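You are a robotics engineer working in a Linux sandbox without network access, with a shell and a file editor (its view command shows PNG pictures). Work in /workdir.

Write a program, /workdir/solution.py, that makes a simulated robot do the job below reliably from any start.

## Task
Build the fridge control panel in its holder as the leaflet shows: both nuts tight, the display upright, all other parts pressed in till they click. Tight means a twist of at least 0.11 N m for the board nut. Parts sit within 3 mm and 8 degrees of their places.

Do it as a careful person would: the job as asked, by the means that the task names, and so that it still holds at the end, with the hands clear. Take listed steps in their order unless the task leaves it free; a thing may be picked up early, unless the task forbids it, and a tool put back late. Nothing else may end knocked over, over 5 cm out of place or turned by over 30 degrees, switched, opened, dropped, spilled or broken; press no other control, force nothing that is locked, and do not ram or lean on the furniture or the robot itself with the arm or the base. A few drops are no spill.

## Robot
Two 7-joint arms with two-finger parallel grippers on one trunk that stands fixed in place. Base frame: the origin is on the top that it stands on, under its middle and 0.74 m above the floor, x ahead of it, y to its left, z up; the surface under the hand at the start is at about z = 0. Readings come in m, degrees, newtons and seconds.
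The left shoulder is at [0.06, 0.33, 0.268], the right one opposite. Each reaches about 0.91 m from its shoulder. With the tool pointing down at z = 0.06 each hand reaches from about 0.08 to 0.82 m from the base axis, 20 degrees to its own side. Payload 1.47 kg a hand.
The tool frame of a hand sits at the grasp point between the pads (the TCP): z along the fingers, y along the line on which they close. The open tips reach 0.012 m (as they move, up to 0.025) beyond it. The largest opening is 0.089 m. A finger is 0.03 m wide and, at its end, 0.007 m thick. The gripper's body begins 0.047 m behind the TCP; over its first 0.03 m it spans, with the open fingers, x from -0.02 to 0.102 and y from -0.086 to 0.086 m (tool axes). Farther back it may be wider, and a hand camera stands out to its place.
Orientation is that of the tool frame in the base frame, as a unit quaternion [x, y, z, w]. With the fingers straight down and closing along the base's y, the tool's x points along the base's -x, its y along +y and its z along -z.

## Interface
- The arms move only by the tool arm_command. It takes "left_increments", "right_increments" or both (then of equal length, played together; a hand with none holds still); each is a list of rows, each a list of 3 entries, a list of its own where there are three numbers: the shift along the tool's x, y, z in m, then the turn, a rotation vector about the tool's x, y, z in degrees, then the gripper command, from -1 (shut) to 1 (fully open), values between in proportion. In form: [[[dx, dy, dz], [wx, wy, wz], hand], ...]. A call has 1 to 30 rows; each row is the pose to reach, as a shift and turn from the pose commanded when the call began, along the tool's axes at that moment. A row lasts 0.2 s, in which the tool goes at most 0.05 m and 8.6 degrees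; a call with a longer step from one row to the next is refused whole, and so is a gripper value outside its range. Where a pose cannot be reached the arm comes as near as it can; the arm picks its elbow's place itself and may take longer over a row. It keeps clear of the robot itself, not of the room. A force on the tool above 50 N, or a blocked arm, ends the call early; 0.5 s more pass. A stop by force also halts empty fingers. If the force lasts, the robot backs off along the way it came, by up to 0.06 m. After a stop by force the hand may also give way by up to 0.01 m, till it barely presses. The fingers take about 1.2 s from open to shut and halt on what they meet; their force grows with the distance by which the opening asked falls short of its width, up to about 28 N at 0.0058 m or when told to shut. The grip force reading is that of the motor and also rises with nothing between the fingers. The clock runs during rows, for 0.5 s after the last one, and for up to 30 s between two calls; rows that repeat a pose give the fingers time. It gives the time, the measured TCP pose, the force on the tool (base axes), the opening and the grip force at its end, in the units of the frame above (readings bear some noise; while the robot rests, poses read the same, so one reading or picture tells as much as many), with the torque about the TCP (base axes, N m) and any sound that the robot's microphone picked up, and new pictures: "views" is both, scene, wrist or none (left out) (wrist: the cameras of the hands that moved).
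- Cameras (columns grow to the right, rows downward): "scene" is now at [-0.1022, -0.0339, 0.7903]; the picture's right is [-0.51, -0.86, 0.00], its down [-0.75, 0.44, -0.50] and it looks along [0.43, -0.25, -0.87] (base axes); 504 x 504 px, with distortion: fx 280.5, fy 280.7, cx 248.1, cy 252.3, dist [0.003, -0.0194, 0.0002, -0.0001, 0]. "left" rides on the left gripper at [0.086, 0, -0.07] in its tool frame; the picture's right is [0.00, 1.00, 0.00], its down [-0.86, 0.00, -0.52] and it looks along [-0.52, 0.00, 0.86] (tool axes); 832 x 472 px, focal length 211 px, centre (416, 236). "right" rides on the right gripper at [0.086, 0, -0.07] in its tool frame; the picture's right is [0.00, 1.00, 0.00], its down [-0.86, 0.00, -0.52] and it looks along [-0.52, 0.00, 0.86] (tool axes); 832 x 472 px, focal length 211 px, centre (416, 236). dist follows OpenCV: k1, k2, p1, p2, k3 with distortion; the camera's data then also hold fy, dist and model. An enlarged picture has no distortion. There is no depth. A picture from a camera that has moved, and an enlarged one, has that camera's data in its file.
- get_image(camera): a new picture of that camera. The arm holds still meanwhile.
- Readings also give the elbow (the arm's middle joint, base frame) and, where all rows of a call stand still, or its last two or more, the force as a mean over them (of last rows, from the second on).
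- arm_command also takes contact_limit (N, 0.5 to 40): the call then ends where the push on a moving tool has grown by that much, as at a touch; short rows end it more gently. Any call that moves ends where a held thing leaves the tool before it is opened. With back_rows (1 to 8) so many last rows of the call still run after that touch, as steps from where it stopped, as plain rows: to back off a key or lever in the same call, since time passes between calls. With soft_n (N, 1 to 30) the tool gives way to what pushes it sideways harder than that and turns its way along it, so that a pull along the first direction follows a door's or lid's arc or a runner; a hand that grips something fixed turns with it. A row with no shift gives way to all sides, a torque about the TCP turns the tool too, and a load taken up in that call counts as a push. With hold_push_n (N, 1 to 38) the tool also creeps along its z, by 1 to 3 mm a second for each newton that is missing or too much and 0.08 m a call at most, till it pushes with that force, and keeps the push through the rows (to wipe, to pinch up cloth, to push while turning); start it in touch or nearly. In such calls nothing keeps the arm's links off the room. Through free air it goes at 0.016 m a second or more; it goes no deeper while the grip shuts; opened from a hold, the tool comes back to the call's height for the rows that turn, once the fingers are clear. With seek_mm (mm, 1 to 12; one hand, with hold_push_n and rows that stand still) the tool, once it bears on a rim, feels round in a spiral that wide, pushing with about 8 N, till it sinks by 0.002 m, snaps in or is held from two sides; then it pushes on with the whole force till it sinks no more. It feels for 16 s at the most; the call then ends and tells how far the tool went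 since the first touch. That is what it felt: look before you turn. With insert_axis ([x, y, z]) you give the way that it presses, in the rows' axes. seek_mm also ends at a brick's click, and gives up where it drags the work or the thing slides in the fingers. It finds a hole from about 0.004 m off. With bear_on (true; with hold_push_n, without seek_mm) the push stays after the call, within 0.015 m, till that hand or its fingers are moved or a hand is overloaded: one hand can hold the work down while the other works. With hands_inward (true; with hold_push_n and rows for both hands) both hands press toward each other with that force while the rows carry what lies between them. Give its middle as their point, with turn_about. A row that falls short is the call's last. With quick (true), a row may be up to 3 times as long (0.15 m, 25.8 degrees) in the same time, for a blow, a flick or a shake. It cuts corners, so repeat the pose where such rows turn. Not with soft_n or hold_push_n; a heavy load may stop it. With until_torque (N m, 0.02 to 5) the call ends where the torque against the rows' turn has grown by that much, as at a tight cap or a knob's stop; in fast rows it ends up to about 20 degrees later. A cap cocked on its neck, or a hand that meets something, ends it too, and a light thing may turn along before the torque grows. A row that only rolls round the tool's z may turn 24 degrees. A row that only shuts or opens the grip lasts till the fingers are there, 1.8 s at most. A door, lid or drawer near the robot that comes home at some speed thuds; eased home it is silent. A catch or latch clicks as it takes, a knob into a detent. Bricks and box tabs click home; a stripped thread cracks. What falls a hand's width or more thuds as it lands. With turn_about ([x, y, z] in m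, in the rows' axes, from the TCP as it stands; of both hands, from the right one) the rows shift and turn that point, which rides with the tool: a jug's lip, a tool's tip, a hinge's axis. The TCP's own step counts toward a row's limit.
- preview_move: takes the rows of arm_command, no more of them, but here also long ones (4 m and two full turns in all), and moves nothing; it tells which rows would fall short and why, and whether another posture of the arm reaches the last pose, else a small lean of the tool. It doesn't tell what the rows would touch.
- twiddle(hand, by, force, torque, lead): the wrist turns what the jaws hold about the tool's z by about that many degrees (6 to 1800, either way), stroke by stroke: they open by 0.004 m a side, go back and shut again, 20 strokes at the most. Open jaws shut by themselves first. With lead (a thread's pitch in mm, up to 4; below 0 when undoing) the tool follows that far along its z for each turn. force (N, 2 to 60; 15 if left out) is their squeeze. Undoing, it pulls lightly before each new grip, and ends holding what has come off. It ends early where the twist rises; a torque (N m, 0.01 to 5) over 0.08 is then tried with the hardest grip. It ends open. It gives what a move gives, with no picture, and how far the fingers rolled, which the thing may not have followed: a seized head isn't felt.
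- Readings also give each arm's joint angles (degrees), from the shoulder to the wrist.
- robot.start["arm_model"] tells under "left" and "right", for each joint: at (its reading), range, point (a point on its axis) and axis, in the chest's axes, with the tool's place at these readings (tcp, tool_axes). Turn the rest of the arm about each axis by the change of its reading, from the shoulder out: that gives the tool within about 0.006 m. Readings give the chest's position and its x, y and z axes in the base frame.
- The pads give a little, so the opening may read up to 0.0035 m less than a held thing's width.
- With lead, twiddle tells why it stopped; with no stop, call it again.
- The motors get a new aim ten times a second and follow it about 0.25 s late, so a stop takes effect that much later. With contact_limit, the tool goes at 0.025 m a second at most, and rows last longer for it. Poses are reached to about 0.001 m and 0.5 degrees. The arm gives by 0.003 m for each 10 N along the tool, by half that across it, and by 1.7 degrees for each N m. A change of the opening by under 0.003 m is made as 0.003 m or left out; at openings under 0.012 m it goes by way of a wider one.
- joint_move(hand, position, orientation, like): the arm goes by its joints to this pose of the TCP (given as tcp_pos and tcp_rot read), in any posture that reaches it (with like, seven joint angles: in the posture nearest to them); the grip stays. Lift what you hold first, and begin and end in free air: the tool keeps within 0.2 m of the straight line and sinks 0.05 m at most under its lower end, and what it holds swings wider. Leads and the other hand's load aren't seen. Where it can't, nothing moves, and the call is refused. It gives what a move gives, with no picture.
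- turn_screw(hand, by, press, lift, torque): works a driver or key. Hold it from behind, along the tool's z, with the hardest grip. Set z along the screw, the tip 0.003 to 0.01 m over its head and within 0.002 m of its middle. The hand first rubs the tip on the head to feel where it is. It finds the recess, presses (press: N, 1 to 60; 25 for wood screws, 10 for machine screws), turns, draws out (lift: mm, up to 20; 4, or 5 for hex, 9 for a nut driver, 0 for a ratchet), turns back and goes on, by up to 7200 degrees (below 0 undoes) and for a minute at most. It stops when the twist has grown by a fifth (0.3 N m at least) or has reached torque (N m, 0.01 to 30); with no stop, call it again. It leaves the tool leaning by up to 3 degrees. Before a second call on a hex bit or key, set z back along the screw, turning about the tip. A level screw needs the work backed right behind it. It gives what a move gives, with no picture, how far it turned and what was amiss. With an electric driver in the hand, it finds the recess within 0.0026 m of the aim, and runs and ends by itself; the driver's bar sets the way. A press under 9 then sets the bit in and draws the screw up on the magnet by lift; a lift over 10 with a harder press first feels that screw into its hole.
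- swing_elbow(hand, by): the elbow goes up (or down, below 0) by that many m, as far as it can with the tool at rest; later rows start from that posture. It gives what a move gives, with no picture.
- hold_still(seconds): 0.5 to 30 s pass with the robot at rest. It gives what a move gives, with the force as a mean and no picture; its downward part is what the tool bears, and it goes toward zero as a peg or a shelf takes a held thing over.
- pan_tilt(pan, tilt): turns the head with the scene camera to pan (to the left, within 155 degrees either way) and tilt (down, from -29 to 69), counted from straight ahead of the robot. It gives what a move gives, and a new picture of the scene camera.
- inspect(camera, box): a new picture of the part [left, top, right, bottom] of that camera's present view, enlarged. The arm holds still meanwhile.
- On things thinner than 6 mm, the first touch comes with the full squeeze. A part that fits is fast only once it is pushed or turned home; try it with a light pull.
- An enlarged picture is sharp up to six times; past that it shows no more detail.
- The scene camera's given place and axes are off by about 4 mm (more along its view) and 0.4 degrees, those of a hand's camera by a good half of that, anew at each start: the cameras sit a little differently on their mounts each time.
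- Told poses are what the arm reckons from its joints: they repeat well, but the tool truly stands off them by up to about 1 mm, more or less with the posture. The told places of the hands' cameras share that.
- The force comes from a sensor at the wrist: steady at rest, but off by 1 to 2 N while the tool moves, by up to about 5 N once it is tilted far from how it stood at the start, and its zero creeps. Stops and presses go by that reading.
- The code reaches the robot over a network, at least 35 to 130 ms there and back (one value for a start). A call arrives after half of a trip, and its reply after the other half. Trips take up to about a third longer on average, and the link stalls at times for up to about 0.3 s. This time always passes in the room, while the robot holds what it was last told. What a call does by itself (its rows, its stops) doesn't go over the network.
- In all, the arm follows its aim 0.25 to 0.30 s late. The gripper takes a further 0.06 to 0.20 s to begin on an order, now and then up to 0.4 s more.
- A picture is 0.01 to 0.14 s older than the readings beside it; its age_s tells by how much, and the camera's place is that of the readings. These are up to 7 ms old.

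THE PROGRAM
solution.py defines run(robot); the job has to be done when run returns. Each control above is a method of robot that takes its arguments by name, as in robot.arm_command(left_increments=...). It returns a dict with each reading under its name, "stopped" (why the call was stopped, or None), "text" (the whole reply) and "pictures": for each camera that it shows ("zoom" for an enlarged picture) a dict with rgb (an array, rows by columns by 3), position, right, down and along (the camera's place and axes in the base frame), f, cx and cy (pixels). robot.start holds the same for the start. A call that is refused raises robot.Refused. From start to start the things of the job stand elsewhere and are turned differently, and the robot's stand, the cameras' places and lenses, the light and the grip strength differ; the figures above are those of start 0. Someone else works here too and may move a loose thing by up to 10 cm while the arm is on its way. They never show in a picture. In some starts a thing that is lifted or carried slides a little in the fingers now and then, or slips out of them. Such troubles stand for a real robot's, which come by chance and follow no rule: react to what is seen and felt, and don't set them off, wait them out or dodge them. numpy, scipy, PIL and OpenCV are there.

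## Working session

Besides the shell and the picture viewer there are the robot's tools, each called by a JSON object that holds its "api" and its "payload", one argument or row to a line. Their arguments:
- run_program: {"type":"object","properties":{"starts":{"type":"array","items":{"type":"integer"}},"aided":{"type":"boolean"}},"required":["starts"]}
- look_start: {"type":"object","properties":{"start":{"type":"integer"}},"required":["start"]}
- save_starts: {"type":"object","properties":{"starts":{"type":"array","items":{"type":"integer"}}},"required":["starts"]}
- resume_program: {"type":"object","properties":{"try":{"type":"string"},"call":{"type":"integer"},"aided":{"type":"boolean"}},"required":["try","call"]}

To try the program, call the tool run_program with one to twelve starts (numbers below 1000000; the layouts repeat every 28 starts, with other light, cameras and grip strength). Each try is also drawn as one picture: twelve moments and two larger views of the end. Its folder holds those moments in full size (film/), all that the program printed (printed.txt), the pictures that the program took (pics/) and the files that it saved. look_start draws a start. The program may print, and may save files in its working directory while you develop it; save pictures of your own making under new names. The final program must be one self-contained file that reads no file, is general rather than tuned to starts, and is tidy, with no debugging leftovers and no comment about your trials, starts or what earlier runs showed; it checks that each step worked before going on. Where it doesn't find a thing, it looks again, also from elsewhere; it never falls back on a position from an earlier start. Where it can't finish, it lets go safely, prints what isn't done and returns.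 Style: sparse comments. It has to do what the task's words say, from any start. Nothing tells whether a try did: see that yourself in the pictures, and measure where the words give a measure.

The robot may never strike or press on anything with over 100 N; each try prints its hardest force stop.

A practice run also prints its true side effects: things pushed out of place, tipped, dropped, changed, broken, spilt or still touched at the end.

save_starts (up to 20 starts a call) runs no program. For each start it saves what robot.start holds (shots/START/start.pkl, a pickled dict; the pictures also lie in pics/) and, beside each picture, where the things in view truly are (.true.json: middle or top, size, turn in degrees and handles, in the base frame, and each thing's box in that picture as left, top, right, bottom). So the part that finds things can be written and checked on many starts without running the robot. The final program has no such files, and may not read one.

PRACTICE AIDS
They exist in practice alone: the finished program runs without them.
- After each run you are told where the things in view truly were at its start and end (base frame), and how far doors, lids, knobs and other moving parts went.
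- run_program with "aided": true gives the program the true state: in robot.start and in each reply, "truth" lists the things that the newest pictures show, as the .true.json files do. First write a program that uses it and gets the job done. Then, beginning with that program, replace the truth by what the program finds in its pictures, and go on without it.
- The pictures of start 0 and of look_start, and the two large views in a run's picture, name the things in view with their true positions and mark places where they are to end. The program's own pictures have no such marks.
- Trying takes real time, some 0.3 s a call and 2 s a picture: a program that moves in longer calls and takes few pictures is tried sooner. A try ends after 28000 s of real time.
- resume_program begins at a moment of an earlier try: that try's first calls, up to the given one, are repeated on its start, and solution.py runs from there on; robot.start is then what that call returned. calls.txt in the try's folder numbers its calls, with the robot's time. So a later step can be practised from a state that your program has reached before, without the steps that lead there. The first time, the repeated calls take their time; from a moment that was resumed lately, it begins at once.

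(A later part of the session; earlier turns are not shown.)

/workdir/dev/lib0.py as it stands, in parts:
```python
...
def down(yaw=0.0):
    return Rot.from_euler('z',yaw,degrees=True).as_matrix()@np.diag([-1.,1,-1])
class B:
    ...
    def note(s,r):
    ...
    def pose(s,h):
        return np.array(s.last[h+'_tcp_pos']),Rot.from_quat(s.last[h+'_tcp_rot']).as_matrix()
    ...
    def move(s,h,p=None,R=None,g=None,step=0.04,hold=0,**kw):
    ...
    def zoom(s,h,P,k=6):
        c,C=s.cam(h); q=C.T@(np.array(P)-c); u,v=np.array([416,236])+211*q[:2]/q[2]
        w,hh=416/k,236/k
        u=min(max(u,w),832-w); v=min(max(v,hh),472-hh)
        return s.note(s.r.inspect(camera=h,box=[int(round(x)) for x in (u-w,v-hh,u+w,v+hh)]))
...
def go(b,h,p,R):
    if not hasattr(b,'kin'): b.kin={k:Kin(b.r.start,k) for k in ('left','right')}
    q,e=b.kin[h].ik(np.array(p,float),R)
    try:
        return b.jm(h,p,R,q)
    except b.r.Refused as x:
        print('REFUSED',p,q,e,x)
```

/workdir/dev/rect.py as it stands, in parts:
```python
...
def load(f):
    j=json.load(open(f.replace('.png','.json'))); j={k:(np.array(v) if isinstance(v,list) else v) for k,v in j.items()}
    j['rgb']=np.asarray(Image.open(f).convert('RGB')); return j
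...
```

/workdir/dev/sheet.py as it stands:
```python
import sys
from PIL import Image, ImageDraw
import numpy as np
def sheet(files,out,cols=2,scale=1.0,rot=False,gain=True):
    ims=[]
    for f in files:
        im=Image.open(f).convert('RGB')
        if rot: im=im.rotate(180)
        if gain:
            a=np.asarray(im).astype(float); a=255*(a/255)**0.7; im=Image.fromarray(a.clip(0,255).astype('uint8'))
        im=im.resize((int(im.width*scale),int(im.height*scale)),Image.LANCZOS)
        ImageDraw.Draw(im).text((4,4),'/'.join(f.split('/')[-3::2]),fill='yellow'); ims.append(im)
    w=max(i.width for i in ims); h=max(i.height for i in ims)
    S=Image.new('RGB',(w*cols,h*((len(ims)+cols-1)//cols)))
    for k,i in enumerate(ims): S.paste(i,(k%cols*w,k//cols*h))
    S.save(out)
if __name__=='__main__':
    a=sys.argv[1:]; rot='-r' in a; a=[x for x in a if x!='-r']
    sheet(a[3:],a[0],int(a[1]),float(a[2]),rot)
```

View /workdir/pics/a.png

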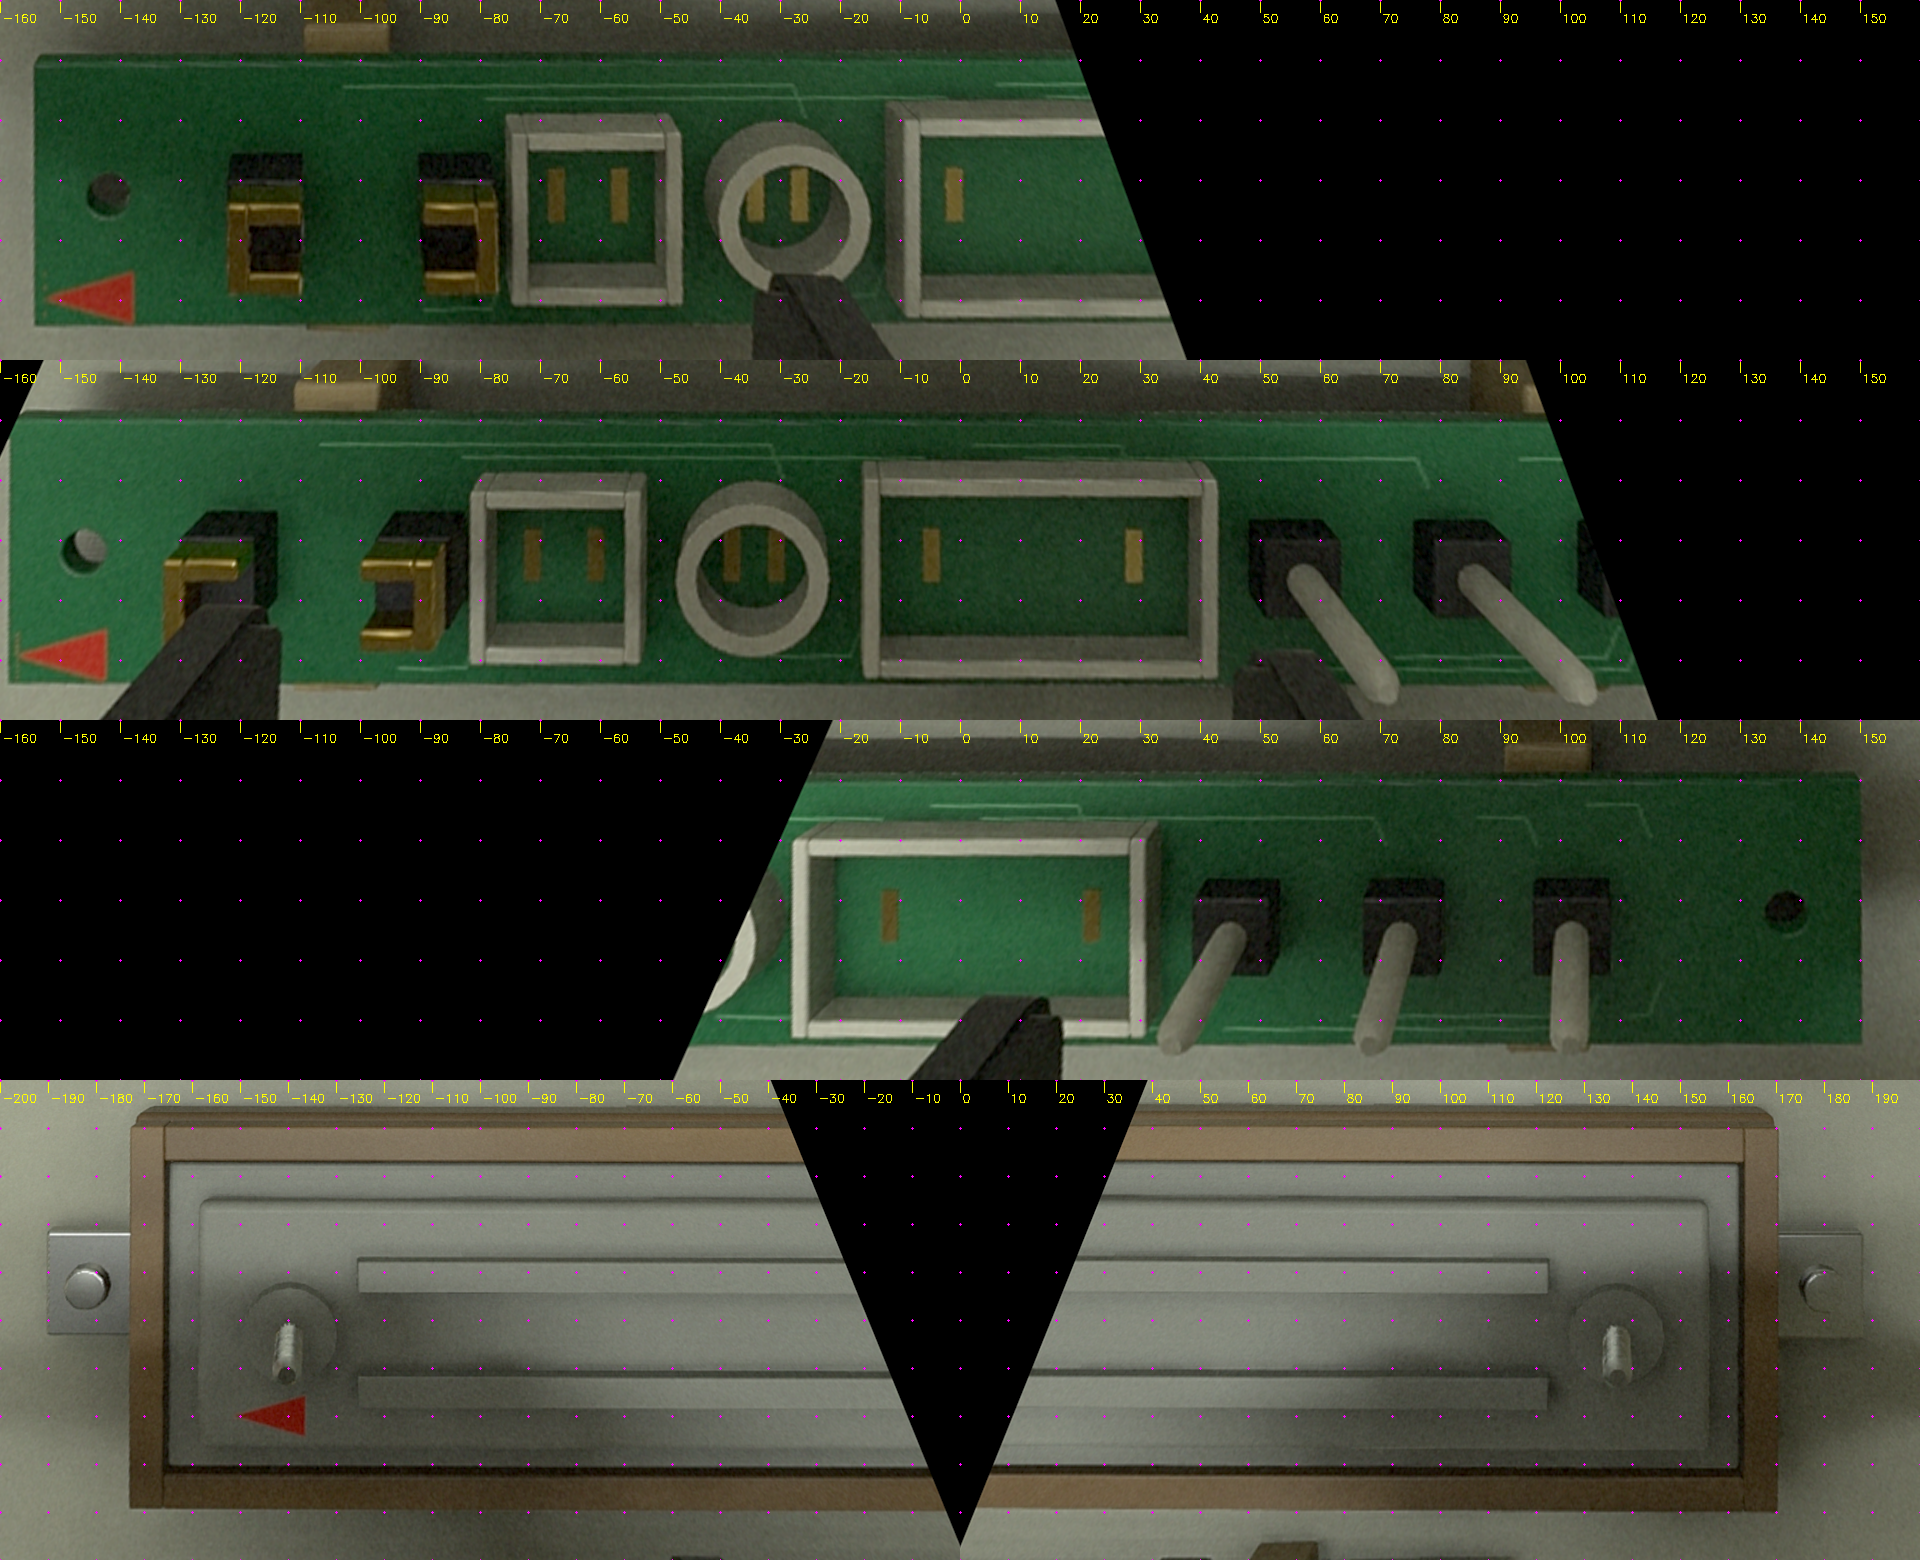

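```bash
cd /workdir; python3 - <<'E'
import pickle,numpy as np,cv2
from scipy.spatial.transform import Rotation as Rot
np.set_printoptions(precision=4,suppress=True,linewidth=200)
T=[]
for s in range(0,28,2):
    d=pickle.load(open(f'shots/{s}/start.pkl','rb'))
    out=[]
    for h in ('left','right'):
        p=d['pictures'][h]; R=Rot.from_quat(d[h+'_tcp_rot']).as_matrix()
        out+= [R.T@(p['position']-d[h+'_tcp_pos']),R.T@p['along'],p['f'],p['cx'],p['cy'],d[h+'_opening']]
    print(s,*out)
    T.append(np.hstack([cv2.resize(d['pictures']['right']['rgb'][262:322,a:a+60],None,fx=2.2,fy=2.2,interpolation=cv2.INTER_CUBIC) for a in (280,485)]))
im=np.vstack([np.hstack(T[:7]),np.hstack(T[7:])]); im=(255*(im/255)**0.5).astype('uint8')
cv2.imwrite('pics/a.png',im[...,::-1])
E
```

```text
0 [ 0.0864 -0.001  -0.0703] [-0.5175 -0.0007  0.8556] 210.9 416.0 236.0 0.0887 [ 0.0858 -0.0003 -0.0713] [-0.5174  0.0002  0.8557] 210.9 416.0 236.0 0.0887
2 [ 0.085  -0.0008 -0.0703] [-0.5171  0.0017  0.8559] 210.9 416.0 236.0 0.0889 [ 0.0856 -0.0002 -0.0715] [-0.5174  0.0006  0.8558] 210.9 416.0 236.0 0.0889
4 [ 0.0863  0.001  -0.0702] [-0.5171  0.0003  0.856 ] 210.9 416.0 236.0 0.0887 [ 0.0857  0.0001 -0.0713] [-0.5173  0.001   0.8558] 210.9 416.0 236.0 0.0887
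6 [ 0.0865 -0.0003 -0.0703] [-0.516   0.0004  0.8566] 210.9 416.0 236.0 0.0887 [ 0.0858  0.     -0.0719] [-0.5158  0.0007  0.8567] 210.9 416.0 236.0 0.0887
8 [ 0.0865  0.     -0.0704] [-0.5181  0.0018  0.8552] 210.9 416.0 236.0 0.0888 [ 0.0856  0.0003 -0.0717] [-0.5188  0.0022  0.8549] 210.9 416.0 236.0 0.0888
10 [ 0.0852  0.0012 -0.0705] [-0.5175  0.0015  0.8556] 210.9 416.0 236.0 0.0889 [ 0.0855  0.     -0.0713] [-0.5178  0.0016  0.8555] 210.9 416.0 236.0 0.0889
12 [ 0.0864 -0.0003 -0.0703] [-0.5166  0.0003  0.8562] 210.9 416.0 236.0 0.0888 [ 0.0858  0.0003 -0.0714] [-0.517  0.     0.856] 210.9 416.0 236.0 0.0888
14 [ 0.0852 -0.0007 -0.0703] [-0.5181 -0.0004  0.8553] 210.9 416.0 236.0 0.0888 [ 0.0855 -0.0003 -0.0714] [-0.5166 -0.0002  0.8563] 210.9 416.0 236.0 0.0888
16 [ 0.0866 -0.0009 -0.0703] [-0.5178  0.0019  0.8556] 210.9 416.0 236.0 0.0889 [ 0.0859 -0.0002 -0.0713] [-0.5172  0.0018  0.8558] 210.9 416.0 236.0 0.0889
18 [ 0.0851  0.0007 -0.0702] [-0.5157  0.0002  0.8568] 210.9 416.0 236.0 0.0888 [ 0.0854  0.0003 -0.0711] [-0.5155 -0.0009  0.8569] 210.9 416.0 236.0 0.0888
20 [ 0.0847  0.0004 -0.0702] [-0.5162 -0.0004  0.8565] 210.9 416.0 236.0 0.0889 [ 0.0857  0.0001 -0.0713] [-0.5156 -0.0001  0.8568] 210.9 416.0 236.0 0.0889
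22 [ 0.0858 -0.0013 -0.0708] [-0.5164 -0.0006  0.8563] 210.9 416.0 236.0 0.0888 [ 0.0859  0.0002 -0.0715] [-0.5179  0.0001  0.8555] 210.9 416.0 236.0 0.0888
24 [ 0.0852  0.0007 -0.0703] [-0.5162 -0.002   0.8565] 210.9 416.0 236.0 0.0888 [ 0.0854 -0.     -0.0711] [-0.5171 -0.002   0.856 ] 210.9 416.0 236.0 0.0888
26 [ 0.0853  0.0009 -0.0707] [-0.5165  0.0011  0.8562] 210.9 416.0 236.0 0.0888 [ 0.0856  0.0003 -0.0713] [-0.5173  0.0012  0.8558] 210.9 416.0 236.0 0.0888
```

View /workdir/pics/a.png

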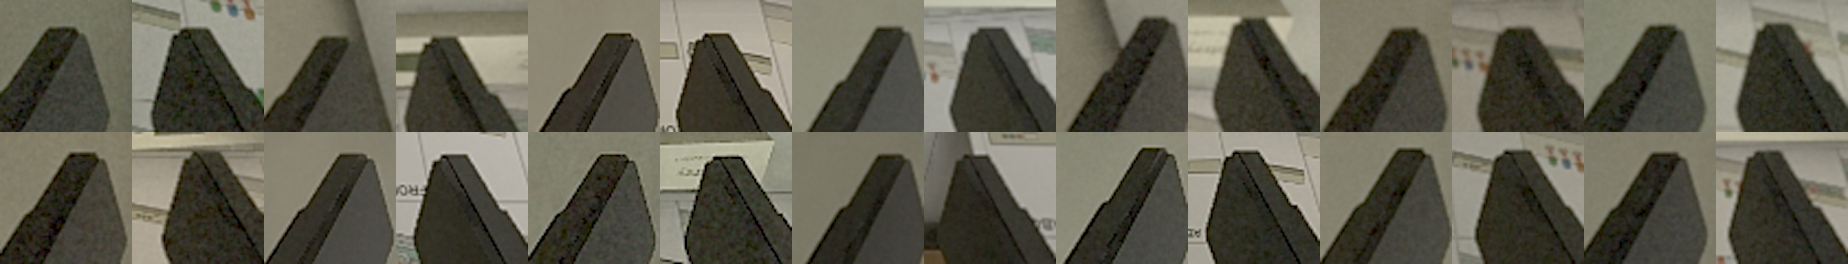

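```bash
cd /workdir; cat > dev/logwrap.py <<'E'
class Logged:
    def __init__(s,robot):
        s._r=robot; s.start=robot.start; s.Refused=robot.Refused; s.log=[('start',{},s._strip(robot.start))]
    def _strip(s,r):
        o={k:v for k,v in r.items() if k!='pictures'}
        o['pictures']={c:{a:b for a,b in p.items() if a!='rgb'} for c,p in (r.get('pictures') or {}).items()}
        return o
    def __getattr__(s,n):
        f=getattr(s._r,n)
        def g(**kw):
            try: r=f(**kw)
            except s.Refused as e:
                s.log.append((n,kw,{'refused':str(e)})); raise
            s.log.append((n,kw,s._strip(r))); return r
        return g
_run=run
def run(robot):
    import pickle
    L=Logged(robot)
    try: _run(L)
    finally: pickle.dump(L.log,open('log.pkl','wb'))
E
cat > dev/e2.py <<'E'
def run(robot):
    b=B(robot); h='right'
    b.move('left',[0.35,0.25,0.3],down(0))
    b.move(h,[0.40,-0.29,0.25],down(0))
    cmd=[None,None]
    def mv(p,R,g=1,hold=0,step=0.04):
        d=cmd[1].T@(np.array(p)-cmd[0]); w=Rot.from_matrix(cmd[1].T@R).as_rotvec(degrees=True)
        n=int(max(1,np.ceil(np.linalg.norm(d)/step),np.ceil(np.linalg.norm(w)/7)))
        rows=[[list(map(float,d*k/n)),list(map(float,w*k/n)),float(g)] for k in range(1,n+1)]
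        b.note(robot.arm_command(right_increments=rows+[rows[-1]]*hold)); cmd[:]=np.array(p,float),R
    def err(p,R,tag):
        x,Q=b.pose(h); e=x-p; w=Rot.from_matrix(Q@R.T).as_rotvec(degrees=True)
        print(tag,'err mm',(e*1e3).round(1),'deg',w.round(2),'F',b.last[h+'_contact_force']); return e,w
    def jm(p,R):
        go(b,h,p,R); cmd[:]=np.array(p,float),R; err(p,R,'jm')
    jm([0.315,-0.2,0.12],down(90))
    b.note(robot.hold_still(seconds=1)); err(*cmd,'still')
    for p in ([0.315,-0.15,0.07],[0.315,-0.25,0.07],[0.315,-0.38,0.07]):
        R=down(90); mv(p,R); e,w=err(p,R,'move')
        b.note(robot.hold_still(seconds=1)); e,w=err(p,R,' still')
        for k in range(3):
            mv(cmd[0]-e,Rot.from_rotvec(-w,degrees=True).as_matrix()@cmd[1]); e,w=err(p,R,'  fix')
        b.note(robot.inspect(camera=h,box=[208,110,624,346]))
        for k in range(3):
            mv(cmd[0]+[0,0,-0.004],cmd[1],step=0.002); err(np.array(p)+[0,0,-0.004*(k+1)],R,'   down')
    for k in range(6):
        mv(cmd[0]+[0.0003,0,0],cmd[1]); err(p,R,'creep')
    for k in range(6):
        mv(cmd[0]+[-0.0003,0,0],cmd[1]); err(p,R,'creep back')
    mv([0.315,-0.25,0.12],down(90))
    for yaw,pts in ((90,[(0.315,-0.25,0.15),(0.315,-0.1,0.1)]),(180,[(0.26,-0.15,0.09),(0.26,-0.38,0.09),(0.3,-0.265,0.2)]),(270,[(0.315,-0.15,0.07),(0.315,-0.38,0.07),(0.315,-0.265,0.15)])):
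        for p in pts:
            jm(p,down(yaw)); b.note(robot.inspect(camera=h,box=[208,60,624,296]))
    for yaw,pts in ((270,[(0.225,-0.12,0.07),(0.225,-0.2,0.07),(0.225,-0.28,0.07),(0.225,-0.36,0.07)]),(180,[(0.2,-0.12,0.07),(0.2,-0.18,0.07),(0.23,-0.25,0.06),(0.23,-0.33,0.06)]),(90,[(0.225,-0.2,0.08),(0.225,-0.12,0.08)])):
        for p in pts:
            jm(p,down(yaw)); b.note(robot.inspect(camera=h,box=[278,120,554,276]))
    for yaw,pts in ((90,[(0.48,-0.15,0.08),(0.48,-0.33,0.08)]),(0,[(0.48,-0.15,0.08),(0.48,-0.33,0.08),(0.46,-0.265,0.16)]),(-90,[(0.48,-0.38,0.08),(0.48,-0.2,0.08)])):
        for p in pts:
            jm([p[0]-0.04,p[1],0.14],down(yaw)); mv(p,down(yaw)); b.note(robot.inspect(camera=h,box=[208,60,624,296]))
    jm([0.3,-0.05,0.25],down(180))
    for g in (1,0,-0.5,-1):
        mv([0.3,-0.05,0.25],down(180),g); print(g,b.last['right_opening']); b.note(robot.inspect(camera=h,box=[278,250,554,406]))
    mv([0.3,-0.05,0.25],down(180),1)
    Rl=Rot.from_euler('x',-59,degrees=True).as_matrix()@down(-90)
    go(b,'left',[0.3,0.15,0.3],Rl)
    for yaw in (180,90):
        jm([0.3,-0.05,0.25],down(yaw))
        b.zoom('left',[0.3,-0.05,0.30],2)
    print('.'*2000)
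E
cat dev/lib0.py dev/e2.py dev/logwrap.py > solution.py
```

```text
(no output)
```

{"api": "run_program", "payload": {
  "starts": [0]
}}

```text
start 0: the program ran to its end; ended at 139 s after 116 calls; force stops 0; side effects: pressed on wallx- with the arm or base; picture: runs/006_start0/film.png
truly, at the start (base frame, m): circuit board middle [0.225, -0.229, 0.025], turned -88.0 degrees; board nut middle [0.251, 0.008, 0.006], turned 31.0 degrees; fuse middle [0.403, -0.107, 0.015], turned -92.0 degrees; relay middle [0.498, -0.054, 0.009], turned 173.0 degrees; buzzer middle [0.199, -0.499, 0.009], turned 5.0 degrees; number display middle [0.105, -0.206, 0.009], turned -161.0 degrees; panel cover middle [0.48, -0.265, 0.017], turned -90.0 degrees; orange key cap middle [0.4, -0.173, 0.008], turned 173.0 degrees; blue key cap middle [0.118, -0.267, 0.008], turned 13.0 degrees; green key cap middle [0.414, -0.303, 0.008], turned -34.0 degrees; fuse rest middle [0.404, -0.107, 0.007], turned -92.0 degrees; dishcloth middle [0.391, 0.124, 0.016], its own corners [[0.37, 0.105, 0.001], [0.388, 0.019, 0.009], [0.335, 0.132, 0.035], [0.481, 0.217, 0.001]], 32% lying open; leaflet middle [0.637, -0.286, 0.133], turned -94.0 degrees; panel back plate middle [0.315, -0.265, 0.026], turned -90.0 degrees; board rest middle [0.225, -0.229, 0.006], turned -88.0 degrees; scouring block middle [0.265, 0.246, 0.039], turned 0.0 degrees
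truly, at the end (base frame, m): circuit board middle [0.225, -0.229, 0.025], turned -88.0 degrees; board nut middle [0.251, 0.008, 0.006], turned 31.0 degrees; board nut middle [0.142, -0.468, 0.006], turned -73.0 degrees; fuse middle [0.403, -0.107, 0.015], turned -92.0 degrees; relay middle [0.498, -0.054, 0.009], turned 173.0 degrees; buzzer middle [0.199, -0.499, 0.009], turned 5.0 degrees; number display middle [0.105, -0.206, 0.009], turned -161.0 degrees; panel cover middle [0.48, -0.265, 0.017], turned -90.0 degrees; orange key cap middle [0.4, -0.173, 0.008], turned 173.0 degrees; blue key cap middle [0.118, -0.267, 0.008], turned 13.0 degrees; green key cap middle [0.414, -0.303, 0.008], turned -34.0 degrees; fuse rest middle [0.404, -0.107, 0.007], turned -92.0 degrees; scouring block middle [0.265, 0.246, 0.039], turned 0.0 degrees; dishcloth middle [0.391, 0.124, 0.016], its own corners [[0.37, 0.105, 0.001], [0.388, 0.019, 0.009], [0.335, 0.132, 0.035], [0.481, 0.217, 0.001]], 32% lying open; mist bottle middle [0.265, 0.317, 0.056], turned -90.0 degrees; board rest middle [0.225, -0.229, 0.006], turned -88.0 degrees
 -0.3  0.6] deg [-0.11  0.   -0.11] F [0.2, 0.4, 0.0]
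jm err mm [-0.8 -0.5  0. ] deg [ 0.11 -0.34  0.11] F [0.0, -0.1, 0.0]
jm err mm [-0.4 -0.4  0. ] deg [ 0.08 -0.08 -0.16] F [-0.2, -0.1, 0.3]
jm err mm [ 0.7 -0.7  0.2] deg [ 0.16  0.   -0.  ] F [0.1, 0.0, 0.2]
jm err mm [0.  0.4 0.7] deg [ 0.23 -0.34  0.11] F [0.2, 0.2, 0.4]
1 0.0887
0 0.0444
-0.5 0.0224
-1 0.0
jm err mm [0.3 0.2 0.2] deg [ 0.11 -0.23  0.11] F [0.1, 0.1, 0.2]
jm err mm [0.3 0.3 0.1] deg [-0.08 -0.08  0.16] F [0.1, 0.1, 0.3]
...................................................................................................................................................................................................................................................................................................................................................................................................................................................................................................................................................................................................................................................................................................................................................................................................................................................................................................................................................................................................................................................................................................................................................................................................................................................................................................................................................................................................................................................................................................................................................................................................................................................................................................................................................................................................................................................................................................................................................................................................................................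.............................................
```

```bash
cd /workdir; head -56 runs/006_start0/printed.txt | cut -c1-110; ls runs/006_start0; cat > dev/logs.py <<'E'
import pickle,glob,json,numpy as np,os
from PIL import Image
def loadlog(d,rgb=True):
    log=pickle.load(open(d+'/log.pkl','rb'))
    js=sorted(glob.glob(d+'/pics/*.json')); js=[j for j in js if 'true' not in j]
    meta=[(j,json.load(open(j))) for j in js]; used=set()
    last=None
    for n,kw,r in log:
        if 'right_tcp_pos' in r: last=r
        for c,p in r.get('pictures',{}).items():
            for j,m in meta:
                if j not in used and j.endswith('_'+c+'.json') and abs(m.get('age_s',0)-p.get('age_s',0))<1e-6 and ('position' not in m or np.allclose(m['position'],p['position'])):
                    used.add(j); p['file']=j[:-5]+'.png'; p['reading']=last; p['hand']=kw.get('camera',c)
                    if rgb: p['rgb']=np.asarray(Image.open(p['file']).convert('RGB'))
                    break
    return log
def pics(d,rgb=True):
    return [p for n,kw,r in loadlog(d,rgb) for p in r.get('pictures',{}).values() if 'file' in p]
E
python3 - <<'E'
import sys; sys.path.insert(0,'dev')
from logs import *
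from scipy.spatial.transform import Rotation as Rot
np.set_printoptions(precision=4,suppress=True,linewidth=200)
L=loadlog('runs/006_start0',False)
for p in pics('runs/006_start0',False):
    h=p['hand']
    if h=='scene': continue
    r=p['reading']; R=Rot.from_quat(r[h+'_tcp_rot']).as_matrix()
    print(p['file'][-12:],h,np.array(r[h+'_tcp_pos']),R.T@(p['position']-r[h+'_tcp_pos']),R.T@p['along'],r[h+'_elbow'],r[h+'_joint angles'][:3])
print([k for k in L[-1][2]])
E
```

```text
jm err mm [-0.2  0.1 -0.1] deg [ 0.16 -0.   -0.16] F [0.1, 0.1, 0.2]
still err mm [-0.2  0.1 -0.3] deg [ 0.    0.   -0.16] F [-0.1, 0.3, 0.3]
move err mm [-0.4  0.4 -0.2] deg [-0.24  0.08 -0.16] F [0.2, -0.3, 0.4]
 still err mm [-0.6  0.1 -0.1] deg [ 0.    0.   -0.16] F [0.2, -0.3, 0.3]
  fix err mm [ 0.5 -0.3 -0.2] deg [ 0.    0.   -0.16] F [-0.1, -0.1, 0.3]
  fix err mm [ 0.5 -0.2 -0.3] deg [0.  0.  0.4] F [-0.3, 0.1, 0.1]
  fix err mm [-0.6  0.2  0.6] deg [ 0.    0.   -0.08] F [-0.1, 0.4, 0.1]
   down err mm [-0.2  0.4  0.4] deg [ 0.    0.   -0.08] F [0.1, 0.0, 0.6]
   down err mm [-0.2  0.4  0.7] deg [ 0.    0.   -0.08] F [0.3, 0.3, 0.5]
   down err mm [-0.2  0.3  0.7] deg [ 0.    0.   -0.08] F [-0.1, 0.1, 0.0]
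move err mm [-0.7 -0.1 -0.1] deg [ 0.16 -0.   -0.16] F [0.1, 0.4, 0.3]
 still err mm [-0.7  0.5 -0.1] deg [ 0.    0.   -0.16] F [0.1, 0.4, 0.3]
  fix err mm [ 1.  -0.7 -0.2] deg [ 0.    0.   -0.16] F [0.2, 0.5, 0.0]
  fix err mm [-0.3  0.1  0. ] deg [0.  0.  0.4] F [-0.3, 0.4, 0.6]
  fix err mm [-0.4  0.2 -0.1] deg [ 0.    0.   -0.16] F [-0.1, -0.1, 0.4]
   down err mm [-0.5  0.3  0.3] deg [ 0.    0.   -0.16] F [0.3, 0.1, 0.4]
   down err mm [0.  0.3 0.7] deg [ 0.    0.   -0.16] F [-0.1, 0.0, 0.2]
   down err mm [-0.1  0.2  0.5] deg [ 0.    0.   -0.16] F [0.4, 0.3, 0.0]
move err mm [-0.3 -0.5  0. ] deg [ 0.16 -0.   -0.16] F [0.2, 0.2, -0.1]
 still err mm [-0.2 -0.1  0. ] deg [ 0.    0.   -0.16] F [0.1, 0.3, -0.1]
  fix err mm [-0.2 -0.1 -0.1] deg [ 0.    0.   -0.16] F [0.1, 0.3, 0.0]
  fix err mm [-0.2 -0.1 -0.1] deg [0.  0.  0.4] F [-0.1, 0.6, 0.1]
  fix err mm [ 0.4  1.  -0.1] deg [ 0.    0.   -0.16] F [0.0, 0.2, 0.1]
   down err mm [0.6 0.7 0.5] deg [ 0.    0.   -0.16] F [0.2, 0.2, 0.2]
   down err mm [0.4 0.5 0.6] deg [ 0.08  0.08 -0.16] F [0.0, 0.1, 0.5]
   down err mm [0.6 0.7 0.2] deg [ 0.08  0.08 -0.16] F [0.0, 0.0, 0.4]
creep err mm [  0.9   0.7 -11.6] deg [ 0.    0.   -0.16] F [0.0, 0.0, 0.5]
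creep err mm [  0.8   0.7 -11.6] deg [ 0.    0.   -0.16] F [-0.1, 0.0, 0.6]
creep err mm [  1.8   0.1 -11.7] deg [ 0.    0.   -0.16] F [-0.3, 0.4, 0.6]
creep err mm [  1.8   0.1 -11.7] deg [ 0.    0.   -0.16] F [-0.2, 0.4, 0.4]
creep err mm [  1.8   0.1 -11.7] deg [ 0.    0.   -0.16] F [-0.3, 0.4, 0.5]
creep err mm [  1.8   0.1 -11.7] deg [ 0.    0.   -0.16] F [-0.2, 0.4, 0.4]
creep back err mm [  1.8   0.1 -11.7] deg [ 0.    0.   -0.16] F [-0.2, 0.3, 0.5]
creep back err mm [  1.8   0.1 -11.7] deg [ 0.    0.   -0.16] F [-0.4, 0.4, 0.5]
creep back err mm [  1.8   0.1 -11.7] deg [ 0.    0.   -0.16] F [-0.2, 0.3, 0.5]
creep back err mm [  0.8   0.8 -11.7] deg [ 0.    0.   -0.16] F [-0.1, 0.4, 0.6]
creep back err mm [  0.9   0.8 -11.7] deg [ 0.    0.   -0.16] F [0.0, 0.4, 0.6]
creep back err mm [  0.9   0.8 -11.7] deg [ 0.    0.   -0.16] F [0.0, 0.3, 0.4]
jm err mm [ 0.3 -0.2  0.2] deg [-0.   -0.16 -0.16] F [0.2, 0.1, 0.1]
jm err mm [-0.2  0.3 -0.2] deg [-0.24  0.08 -0.16] F [0.0, 0.0, 0.2]
jm err mm [ 0.   0.2 -0.3] deg [0.   0.   0.23] F [0.0, 0.2, 0.1]
jm err mm [-0.4  0.1 -0.1] deg [ 0.23 -0.    0.11] F [0.4, 0.1, 0.1]
jm err mm [-0.2 -0.2  0.5] deg [-0.11  0.    0.11] F [0.1, 0.1, -0.2]
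jm err mm [0.2 0.3 0. ] deg [0. 0. 0.] F [0.1, 0.1, 0.5]
jm err mm [-0.4  0.  -0.1] deg [ 0.24 -0.08 -0.16] F [-0.1, 0.6, 0.1]
jm err mm [-0.4  0.3  0.2] deg [-0.08 -0.24 -0.16] F [-0.1, 0.0, 0.4]
jm err mm [0.  0.2 0.1] deg [-0.08 -0.08 -0.16] F [0.2, 0.4, -0.2]
jm err mm [ 0.   0.  -0.1] deg [ 0.16 -0.   -0.16] F [0.2, 0.3, 0.1]
STOP stopped (right hand): the arm was blocked (forearm on something outside); the commanded pose is now the m
jm err mm [ 4.7 31.5 23.9] deg [-0.   -0.16 -0.4 ] F [0.0, 0.1, 0.2]
STOP stopped (right hand): the arm was blocked; the commanded pose is now the measured one
jm err mm [  5.1 104.8  23.2] deg [-0.41  0.08 -0.32] F [-0.2, -0.2, -0.3]
jm err mm [ 0.1  0.5 -0.4] deg [-0.23 -0.11  0.23] F [-0.1, -0.1, 0.3]
jm err mm [ 0.2 -0.2  0.2] deg [-0.   -0.11  0.23] F [-0.1, 0.3, 0.0]
REFUSED (0.23, -0.25, 0.06) [ 25.2289 -46.917    0.0036 181.      -0.0033  42.7445  25.2351] 0.035986946692229
jm err mm [-29.8  69.8  10.2] deg [-0.   -0.11  0.23] F [-0.1, 0.3, 0.0]
calls.txt
film
film.png
log.pkl
pics
printed.txt
solution.py
00_right.png right [ 0.414  -0.4893  0.2897] [ 0.0858 -0.0003 -0.0713] [-0.5174  0.0002  0.8557] [0.0611, -0.2499, 0.5549] [-67.7, -22.6, 36.9]
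000_left.png left [ 0.3903 -0.0316  0.2932] [ 0.0864 -0.001  -0.0703] [-0.5175 -0.0007  0.8556] [0.1028, 0.2839, 0.5591] [43.4, 2.1, 4.3]
012_zoom.png right [ 0.3144 -0.1498  0.0706] [ 0.0857  0.0001 -0.0716] [-0.5159 -0.0007  0.8567] [0.0461, -0.332, 0.5649] [29.6, -12.7, 6.1]
023_zoom.png right [ 0.3146 -0.2498  0.0699] [ 0.086   0.0001 -0.0715] [-0.5159  0.0007  0.8567] [0.0011, -0.3541, 0.5591] [20.0, -22.5, -3.0]
033_zoom.png right [ 0.3154 -0.379   0.0699] [ 0.0858 -0.     -0.0716] [-0.5161  0.0008  0.8566] [-0.018, -0.353, 0.554] [4.5, -25.2, -18.9]
054_zoom.png right [ 0.3153 -0.2502  0.1502] [ 0.0858 -0.0002 -0.0716] [-0.516   0.0019  0.8565] [-0.066, -0.3699, 0.5351] [17.7, -36.4, -0.3]
056_zoom.png right [ 0.3148 -0.0997  0.0998] [ 0.0852  0.0002 -0.0715] [-0.5176 -0.0006  0.8556] [0.0549, -0.3331, 0.5659] [41.1, -11.3, 1.1]
059_zoom.png right [ 0.26   -0.1498  0.0897] [ 0.0855  0.0004 -0.0718] [-0.5165 -0.0001  0.8563] [-0.003, -0.383, 0.554] [40.9, -26.3, 1.3]
061_zoom.png right [ 0.2596 -0.3799  0.0899] [ 0.0855  0.0002 -0.0713] [-0.5165  0.0024  0.8562] [-0.1121, -0.289, 0.5071] [-13.7, -46.6, -0.8]
063_zoom.png right [ 0.2998 -0.2652  0.2005] [ 0.0856  0.     -0.0714] [-0.5159  0.0002  0.8567] [-0.1079, -0.373, 0.5101] [14.6, -45.7, 0.6]
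066_zoom.png right [ 0.3152 -0.1497  0.07  ] [ 0.0857 -0.0001 -0.0715] [-0.5175  0.001   0.8556] [0.0511, -0.3371, 0.5649] [35.8, -12.4, -0.6]
068_zoom.png right [ 0.3146 -0.38    0.0699] [ 0.0856  0.0001 -0.0715] [-0.5199  0.0008  0.8542] [-0.012, -0.3162, 0.5571] [-11.3, -24.4, 0.0]
070_zoom.png right [ 0.3146 -0.2647  0.1502] [ 0.0853  0.0001 -0.0715] [-0.5169 -0.001   0.856 ] [-0.0732, -0.365, 0.5319] [14.8, -37.8, -0.3]
073_zoom.png right [ 0.225  -0.1198  0.0701] [ 0.0857 -0.0005 -0.0718] [-0.517   0.0017  0.856 ] [0.0211, -0.38, 0.559] [52.1, -22.4, -0.2]
075_zoom.png right [ 0.225  -0.2     0.0699] [ 0.0854 -0.0002 -0.0718] [-0.5183  0.0009  0.8552] [-0.056, -0.4219, 0.526] [38.4, -40.1, -0.5]
077_zoom.png right [ 0.2297 -0.2485  0.0939] [ 0.0854 -0.0002 -0.0713] [-0.5175  0.0003  0.8557] [-0.082, -0.511, 0.4579] [45.4, -59.1, -29.1]
080_zoom.png right [ 0.2301 -0.2552  0.0932] [ 0.0856 -0.0004 -0.0716] [-0.5178  0.0011  0.8555] [-0.0922, -0.5001, 0.4589] [42.2, -59.1, -26.9]
082_zoom.png right [ 0.2001 -0.1195  0.0696] [ 0.0855  0.0003 -0.0715] [-0.5163  0.0005  0.8564] [0.012, -0.3958, 0.5539] [55.2, -26.0, 1.5]
084_zoom.png right [ 0.2002 -0.1802  0.0702] [ 0.0853 -0.0001 -0.0714] [-0.5169  0.0027  0.8561] [-0.049, -0.4421, 0.5209] [46.2, -41.9, 1.2]
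086_zoom.png right [ 0.2002 -0.1802  0.0702] [ 0.0853 -0.0004 -0.0714] [-0.5169  0.0042  0.8561] [-0.049, -0.4421, 0.5209] [46.2, -41.9, 1.2]
089_zoom.png right [ 0.2215 -0.246   0.0964] [ 0.0856  0.0001 -0.0709] [-0.518   0.0017  0.8555] [-0.092, -0.5111, 0.4498] [44.5, -61.4, -25.2]
091_zoom.png right [ 0.2249 -0.2     0.0799] [ 0.0857  0.0001 -0.0717] [-0.517  -0.0004  0.856 ] [-0.0679, -0.4249, 0.5201] [37.1, -42.4, 1.9]
093_zoom.png right [ 0.2253 -0.1202  0.0796] [ 0.0858  0.0002 -0.0713] [-0.5176 -0.0003  0.8557] [0.0098, -0.3841, 0.5559] [49.3, -24.6, 3.0]
097_zoom.png right [ 0.4789 -0.1493  0.0797] [ 0.0864  0.0007 -0.071 ] [-0.5162  0.0005  0.8565] [0.1558, -0.285, 0.546] [27.1, 10.8, -3.9]
101_zoom.png right [ 0.4799 -0.3305  0.0807] [ 0.0859  0.0004 -0.0713] [-0.5171  0.0003  0.8559] [0.1371, -0.331, 0.556] [-1.0, 4.7, 0.9]
105_zoom.png right [ 0.4802 -0.1503  0.0806] [ 0.0858 -0.     -0.0709] [-0.5163 -0.0013  0.8564] [0.1629, -0.301, 0.5463] [8.8, 11.1, 14.4]
109_zoom.png right [ 0.4796 -0.3307  0.0799] [ 0.0859 -0.     -0.0716] [-0.5177 -0.0006  0.8556] [0.1381, -0.274, 0.5501] [-114.3, -12.1, 114.8]
113_zoom.png right [ 0.4595 -0.266   0.16  ] [ 0.0858  0.0001 -0.0714] [-0.5173 -0.0007  0.8558] [0.0739, -0.3278, 0.565] [9.3, -7.4, -0.2]
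116_zoom.png right [ 0.4799 -0.38    0.0799] [ 0.0858 -0.0008 -0.0713] [-0.5183  0.0009  0.8552] [0.1401, -0.3381, 0.5551] [-3.5, 5.4, -3.3]
120_zoom.png right [ 0.4808 -0.2002  0.0799] [ 0.0857 -0.0002 -0.0715] [-0.5175  0.0017  0.8557] [0.15, -0.3031, 0.551] [16.6, 8.2, 0.5]
123_zoom.png right [ 0.3003 -0.0498  0.2503] [ 0.0854  0.0003 -0.0717] [-0.5163  0.0015  0.8564] [0.028, -0.3728, 0.561] [51.3, -20.5, -1.7]
126_zoom.png right [ 0.3003 -0.0498  0.2503] [ 0.0854  0.0003 -0.0716] [-0.5163  0.0015  0.8564] [0.028, -0.3728, 0.561] [51.3, -20.5, -1.7]
128_zoom.png right [ 0.3003 -0.0498  0.2503] [ 0.0854  0.0003 -0.0716] [-0.5163  0.0015  0.8564] [0.028, -0.3728, 0.561] [51.3, -20.5, -1.7]
130_zoom.png right [ 0.3003 -0.0498  0.2503] [ 0.0854  0.0003 -0.0716] [-0.5163  0.0015  0.8564] [0.028, -0.3728, 0.561] [51.3, -20.5, -1.7]
135_zoom.png left [0.3    0.1501 0.2998] [ 0.0852 -0.0004 -0.0698] [-0.5182  0.0001  0.8552] [-0.0891, 0.5231, 0.4389] [44.6, -62.8, -38.3]
137_zoom.png left [0.3    0.1501 0.2997] [ 0.0852 -0.0005 -0.0698] [-0.5182  0.0002  0.8552] [-0.0891, 0.5231, 0.4389] [44.6, -62.7, -38.3]
['stopped', 'text', '2.00 times; it has an f, cx and cy of its own', 'pictures']
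```

```bash
cd /workdir; python3 - <<'E'
import sys; sys.path.insert(0,'dev')
from logs import *
from scipy.spatial.transform import Rotation as Rot
np.set_printoptions(precision=2,suppress=True,linewidth=200)
L=loadlog('runs/006_start0',False)
cp=None
for i,(n,kw,r) in enumerate(L[:47]):
    if n=='joint_move': cp=np.array(kw['position']); cR=Rot.from_quat(kw['orientation']).as_matrix()
    elif n=='arm_command' and cp is not None:
        row=kw['right_increments'][-1]; cp=cp+cR@row[0]; cR=cR@Rot.from_rotvec(row[1],degrees=True).as_matrix()
    if cp is not None and 'right_tcp_pos' in r and i>20:
        print(i,n[:5],cp*1e3,(r['right_tcp_pos']-cp)*1e3,Rot.from_matrix(cR@np.diag([-1,1,-1])).as_euler('xyz',degrees=True),r['right_joint angles'],r['right_tcp_rot'])
for n,kw,r in L:
    if r.get('stopped'): print(r['stopped'],r['right_joint angles'],r['right_elbow'])
    if 'refused' in r: print(r)
E
cd runs/006_start0/pics; python3 ../../../dev/sheet.py /workdir/pics/a.png 3 0.8 123_zoom.png 126_zoom.png 128_zoom.png 130_zoom.png 135_zoom.png 137_zoom.png
```

```text
21 arm_c [ 315.  -249.9   62.3] [0.  0.2 0.4] [ 0.    0.   89.92] [20.0, -20.6, -3.0, 169.0, -2.0, 31.7, 109.0] [-0.706, 0.708, 0.0, 0.0]
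22 arm_c [ 315.  -249.9   58.3] [-0.1  0.1  0.2] [ 0.    0.   89.92] [19.9, -19.6, -3.0, 169.2, -2.0, 30.4, 109.0] [-0.706, 0.708, 0.0, 0.0]
23 arm_c [ 315. -380.   70.] [-0.3 -0.5  0. ] [ 0.  0. 90.] [4.4, -25.3, -19.2, 169.8, -14.0, 35.1, 88.6] [-0.706, 0.708, 0.001, 0.001]
24 hold_ [ 315. -380.   70.] [-0.2 -0.1  0. ] [ 0.  0. 90.] [4.4, -25.3, -19.1, 169.8, -14.1, 35.1, 88.8] [-0.706, 0.708, 0.0, 0.0]
25 arm_c [ 315.2 -379.9   70. ] [-0.4 -0.2 -0.1] [ 0.    0.   90.16] [4.4, -25.3, -19.1, 169.8, -14.1, 35.1, 88.8] [-0.706, 0.708, 0.0, 0.0]
26 arm_c [ 315.4 -379.8   70.1] [-0.6 -0.3 -0.2] [ 0.    0.   90.32] [4.5, -25.3, -19.2, 169.8, -14.2, 35.1, 88.3] [0.71, -0.705, 0.0, 0.0]
27 arm_c [ 315.6 -379.7   70.2] [-0.2  0.7 -0.3] [ 0.    0.   89.92] [4.5, -25.2, -18.9, 169.8, -13.9, 35.0, 88.9] [-0.706, 0.708, 0.0, 0.0]
29 arm_c [ 315.6 -379.7   66.2] [0.  0.4 0.3] [ 0.    0.   89.92] [4.6, -24.2, -19.1, 169.9, -13.9, 33.9, 88.8] [-0.706, 0.708, 0.0, 0.0]
30 arm_c [ 315.6 -379.7   62.2] [-0.2  0.2  0.4] [ 0.    0.   89.92] [4.6, -23.2, -19.2, 170.1, -13.9, 32.8, 88.8] [-0.706, 0.708, 0.001, 0.0]
31 arm_c [ 315.6 -379.7   58.2] [0.  0.4 0. ] [ 0.    0.   89.92] [4.7, -22.0, -19.4, 170.2, -13.8, 31.5, 88.7] [-0.706, 0.708, 0.001, 0.0]
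32 arm_c [ 315.9 -379.7   58.2] [0.  0.4 0.2] [ 0.    0.   89.92] [4.7, -22.0, -19.4, 170.2, -13.8, 31.5, 88.7] [-0.706, 0.708, 0.0, 0.0]
33 arm_c [ 316.2 -379.7   58.2] [-0.4  0.4  0.2] [ 0.    0.   89.92] [4.7, -22.0, -19.4, 170.2, -13.8, 31.5, 88.7] [-0.706, 0.708, 0.0, 0.0]
34 arm_c [ 316.5 -379.7   58.2] [ 0.3 -0.2  0.1] [ 0.    0.   89.92] [4.8, -21.8, -19.4, 170.0, -13.7, 31.4, 88.5] [-0.706, 0.708, 0.0, 0.0]
35 arm_c [ 316.8 -379.7   58.2] [ 0.  -0.2  0.1] [ 0.    0.   89.92] [4.8, -21.8, -19.4, 170.0, -13.7, 31.4, 88.6] [-0.706, 0.708, 0.0, 0.0]
36 arm_c [ 317.1 -379.7   58.2] [-0.3 -0.2  0.1] [ 0.    0.   89.92] [4.8, -21.8, -19.4, 170.0, -13.7, 31.4, 88.6] [-0.706, 0.708, 0.0, 0.0]
37 arm_c [ 317.4 -379.7   58.2] [-0.6 -0.2  0.1] [ 0.    0.   89.92] [4.8, -21.8, -19.4, 170.0, -13.7, 31.4, 88.6] [-0.706, 0.708, 0.0, 0.0]
38 arm_c [ 317.1 -379.7   58.2] [-0.3 -0.2  0.1] [ 0.    0.   89.92] [4.8, -21.8, -19.4, 170.0, -13.7, 31.4, 88.6] [-0.706, 0.708, 0.0, 0.0]
39 arm_c [ 316.8 -379.7   58.2] [ 0.  -0.2  0.1] [ 0.    0.   89.92] [4.8, -21.8, -19.4, 170.0, -13.7, 31.4, 88.6] [-0.706, 0.708, 0.0, 0.0]
40 arm_c [ 316.5 -379.7   58.2] [ 0.3 -0.2  0.1] [ 0.    0.   89.92] [4.8, -21.8, -19.4, 170.0, -13.7, 31.4, 88.6] [-0.706, 0.708, 0.0, 0.0]
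41 arm_c [ 316.2 -379.7   58.2] [-0.4  0.5  0.1] [ 0.    0.   89.92] [4.7, -22.0, -19.3, 170.2, -13.8, 31.4, 88.7] [-0.706, 0.708, 0.0, 0.0]
42 arm_c [ 315.9 -379.7   58.2] [0.  0.5 0.1] [ 0.    0.   89.92] [4.7, -22.0, -19.3, 170.2, -13.8, 31.4, 88.6] [-0.706, 0.708, 0.0, 0.0]
43 arm_c [ 315.6 -379.7   58.2] [0.3 0.5 0.1] [ 0.    0.   89.92] [4.7, -22.0, -19.3, 170.2, -13.8, 31.4, 88.7] [-0.706, 0.708, 0.0, 0.0]
44 arm_c [ 315. -250.  120.] [-0.4  0.5 -0. ] [ 0.  0. 90.] [20.4, -32.3, -3.0, 165.3, -2.5, 47.1, 109.7] [-0.707, 0.708, -0.001, -0.001]
45 joint [ 315. -250.  150.] [ 0.3 -0.2  0.2] [ 0.  0. 90.] [17.7, -36.4, -0.3, 162.3, -0.3, 54.1, 107.7] [-0.706, 0.708, -0.001, 0.001]
stopped (right hand): the arm was blocked (forearm on something outside); the commanded pose is now the measured one [45.4, -59.1, -29.1, 179.9, -29.1, 59.1, -44.2] [-0.082, -0.511, 0.4579]
stopped (right hand): the arm was blocked; the commanded pose is now the measured one [42.2, -59.1, -26.9, 180.3, -27.2, 59.2, -47.3] [-0.0922, -0.5001, 0.4589]
{'refused': 'it found no way there; nothing moved'}
stopped (right hand): the arm was blocked (forearm on something outside); the commanded pose is now the measured one [44.5, -61.4, -25.2, 180.8, -25.6, 60.8, 45.2] [-0.092, -0.5111, 0.4498]
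```

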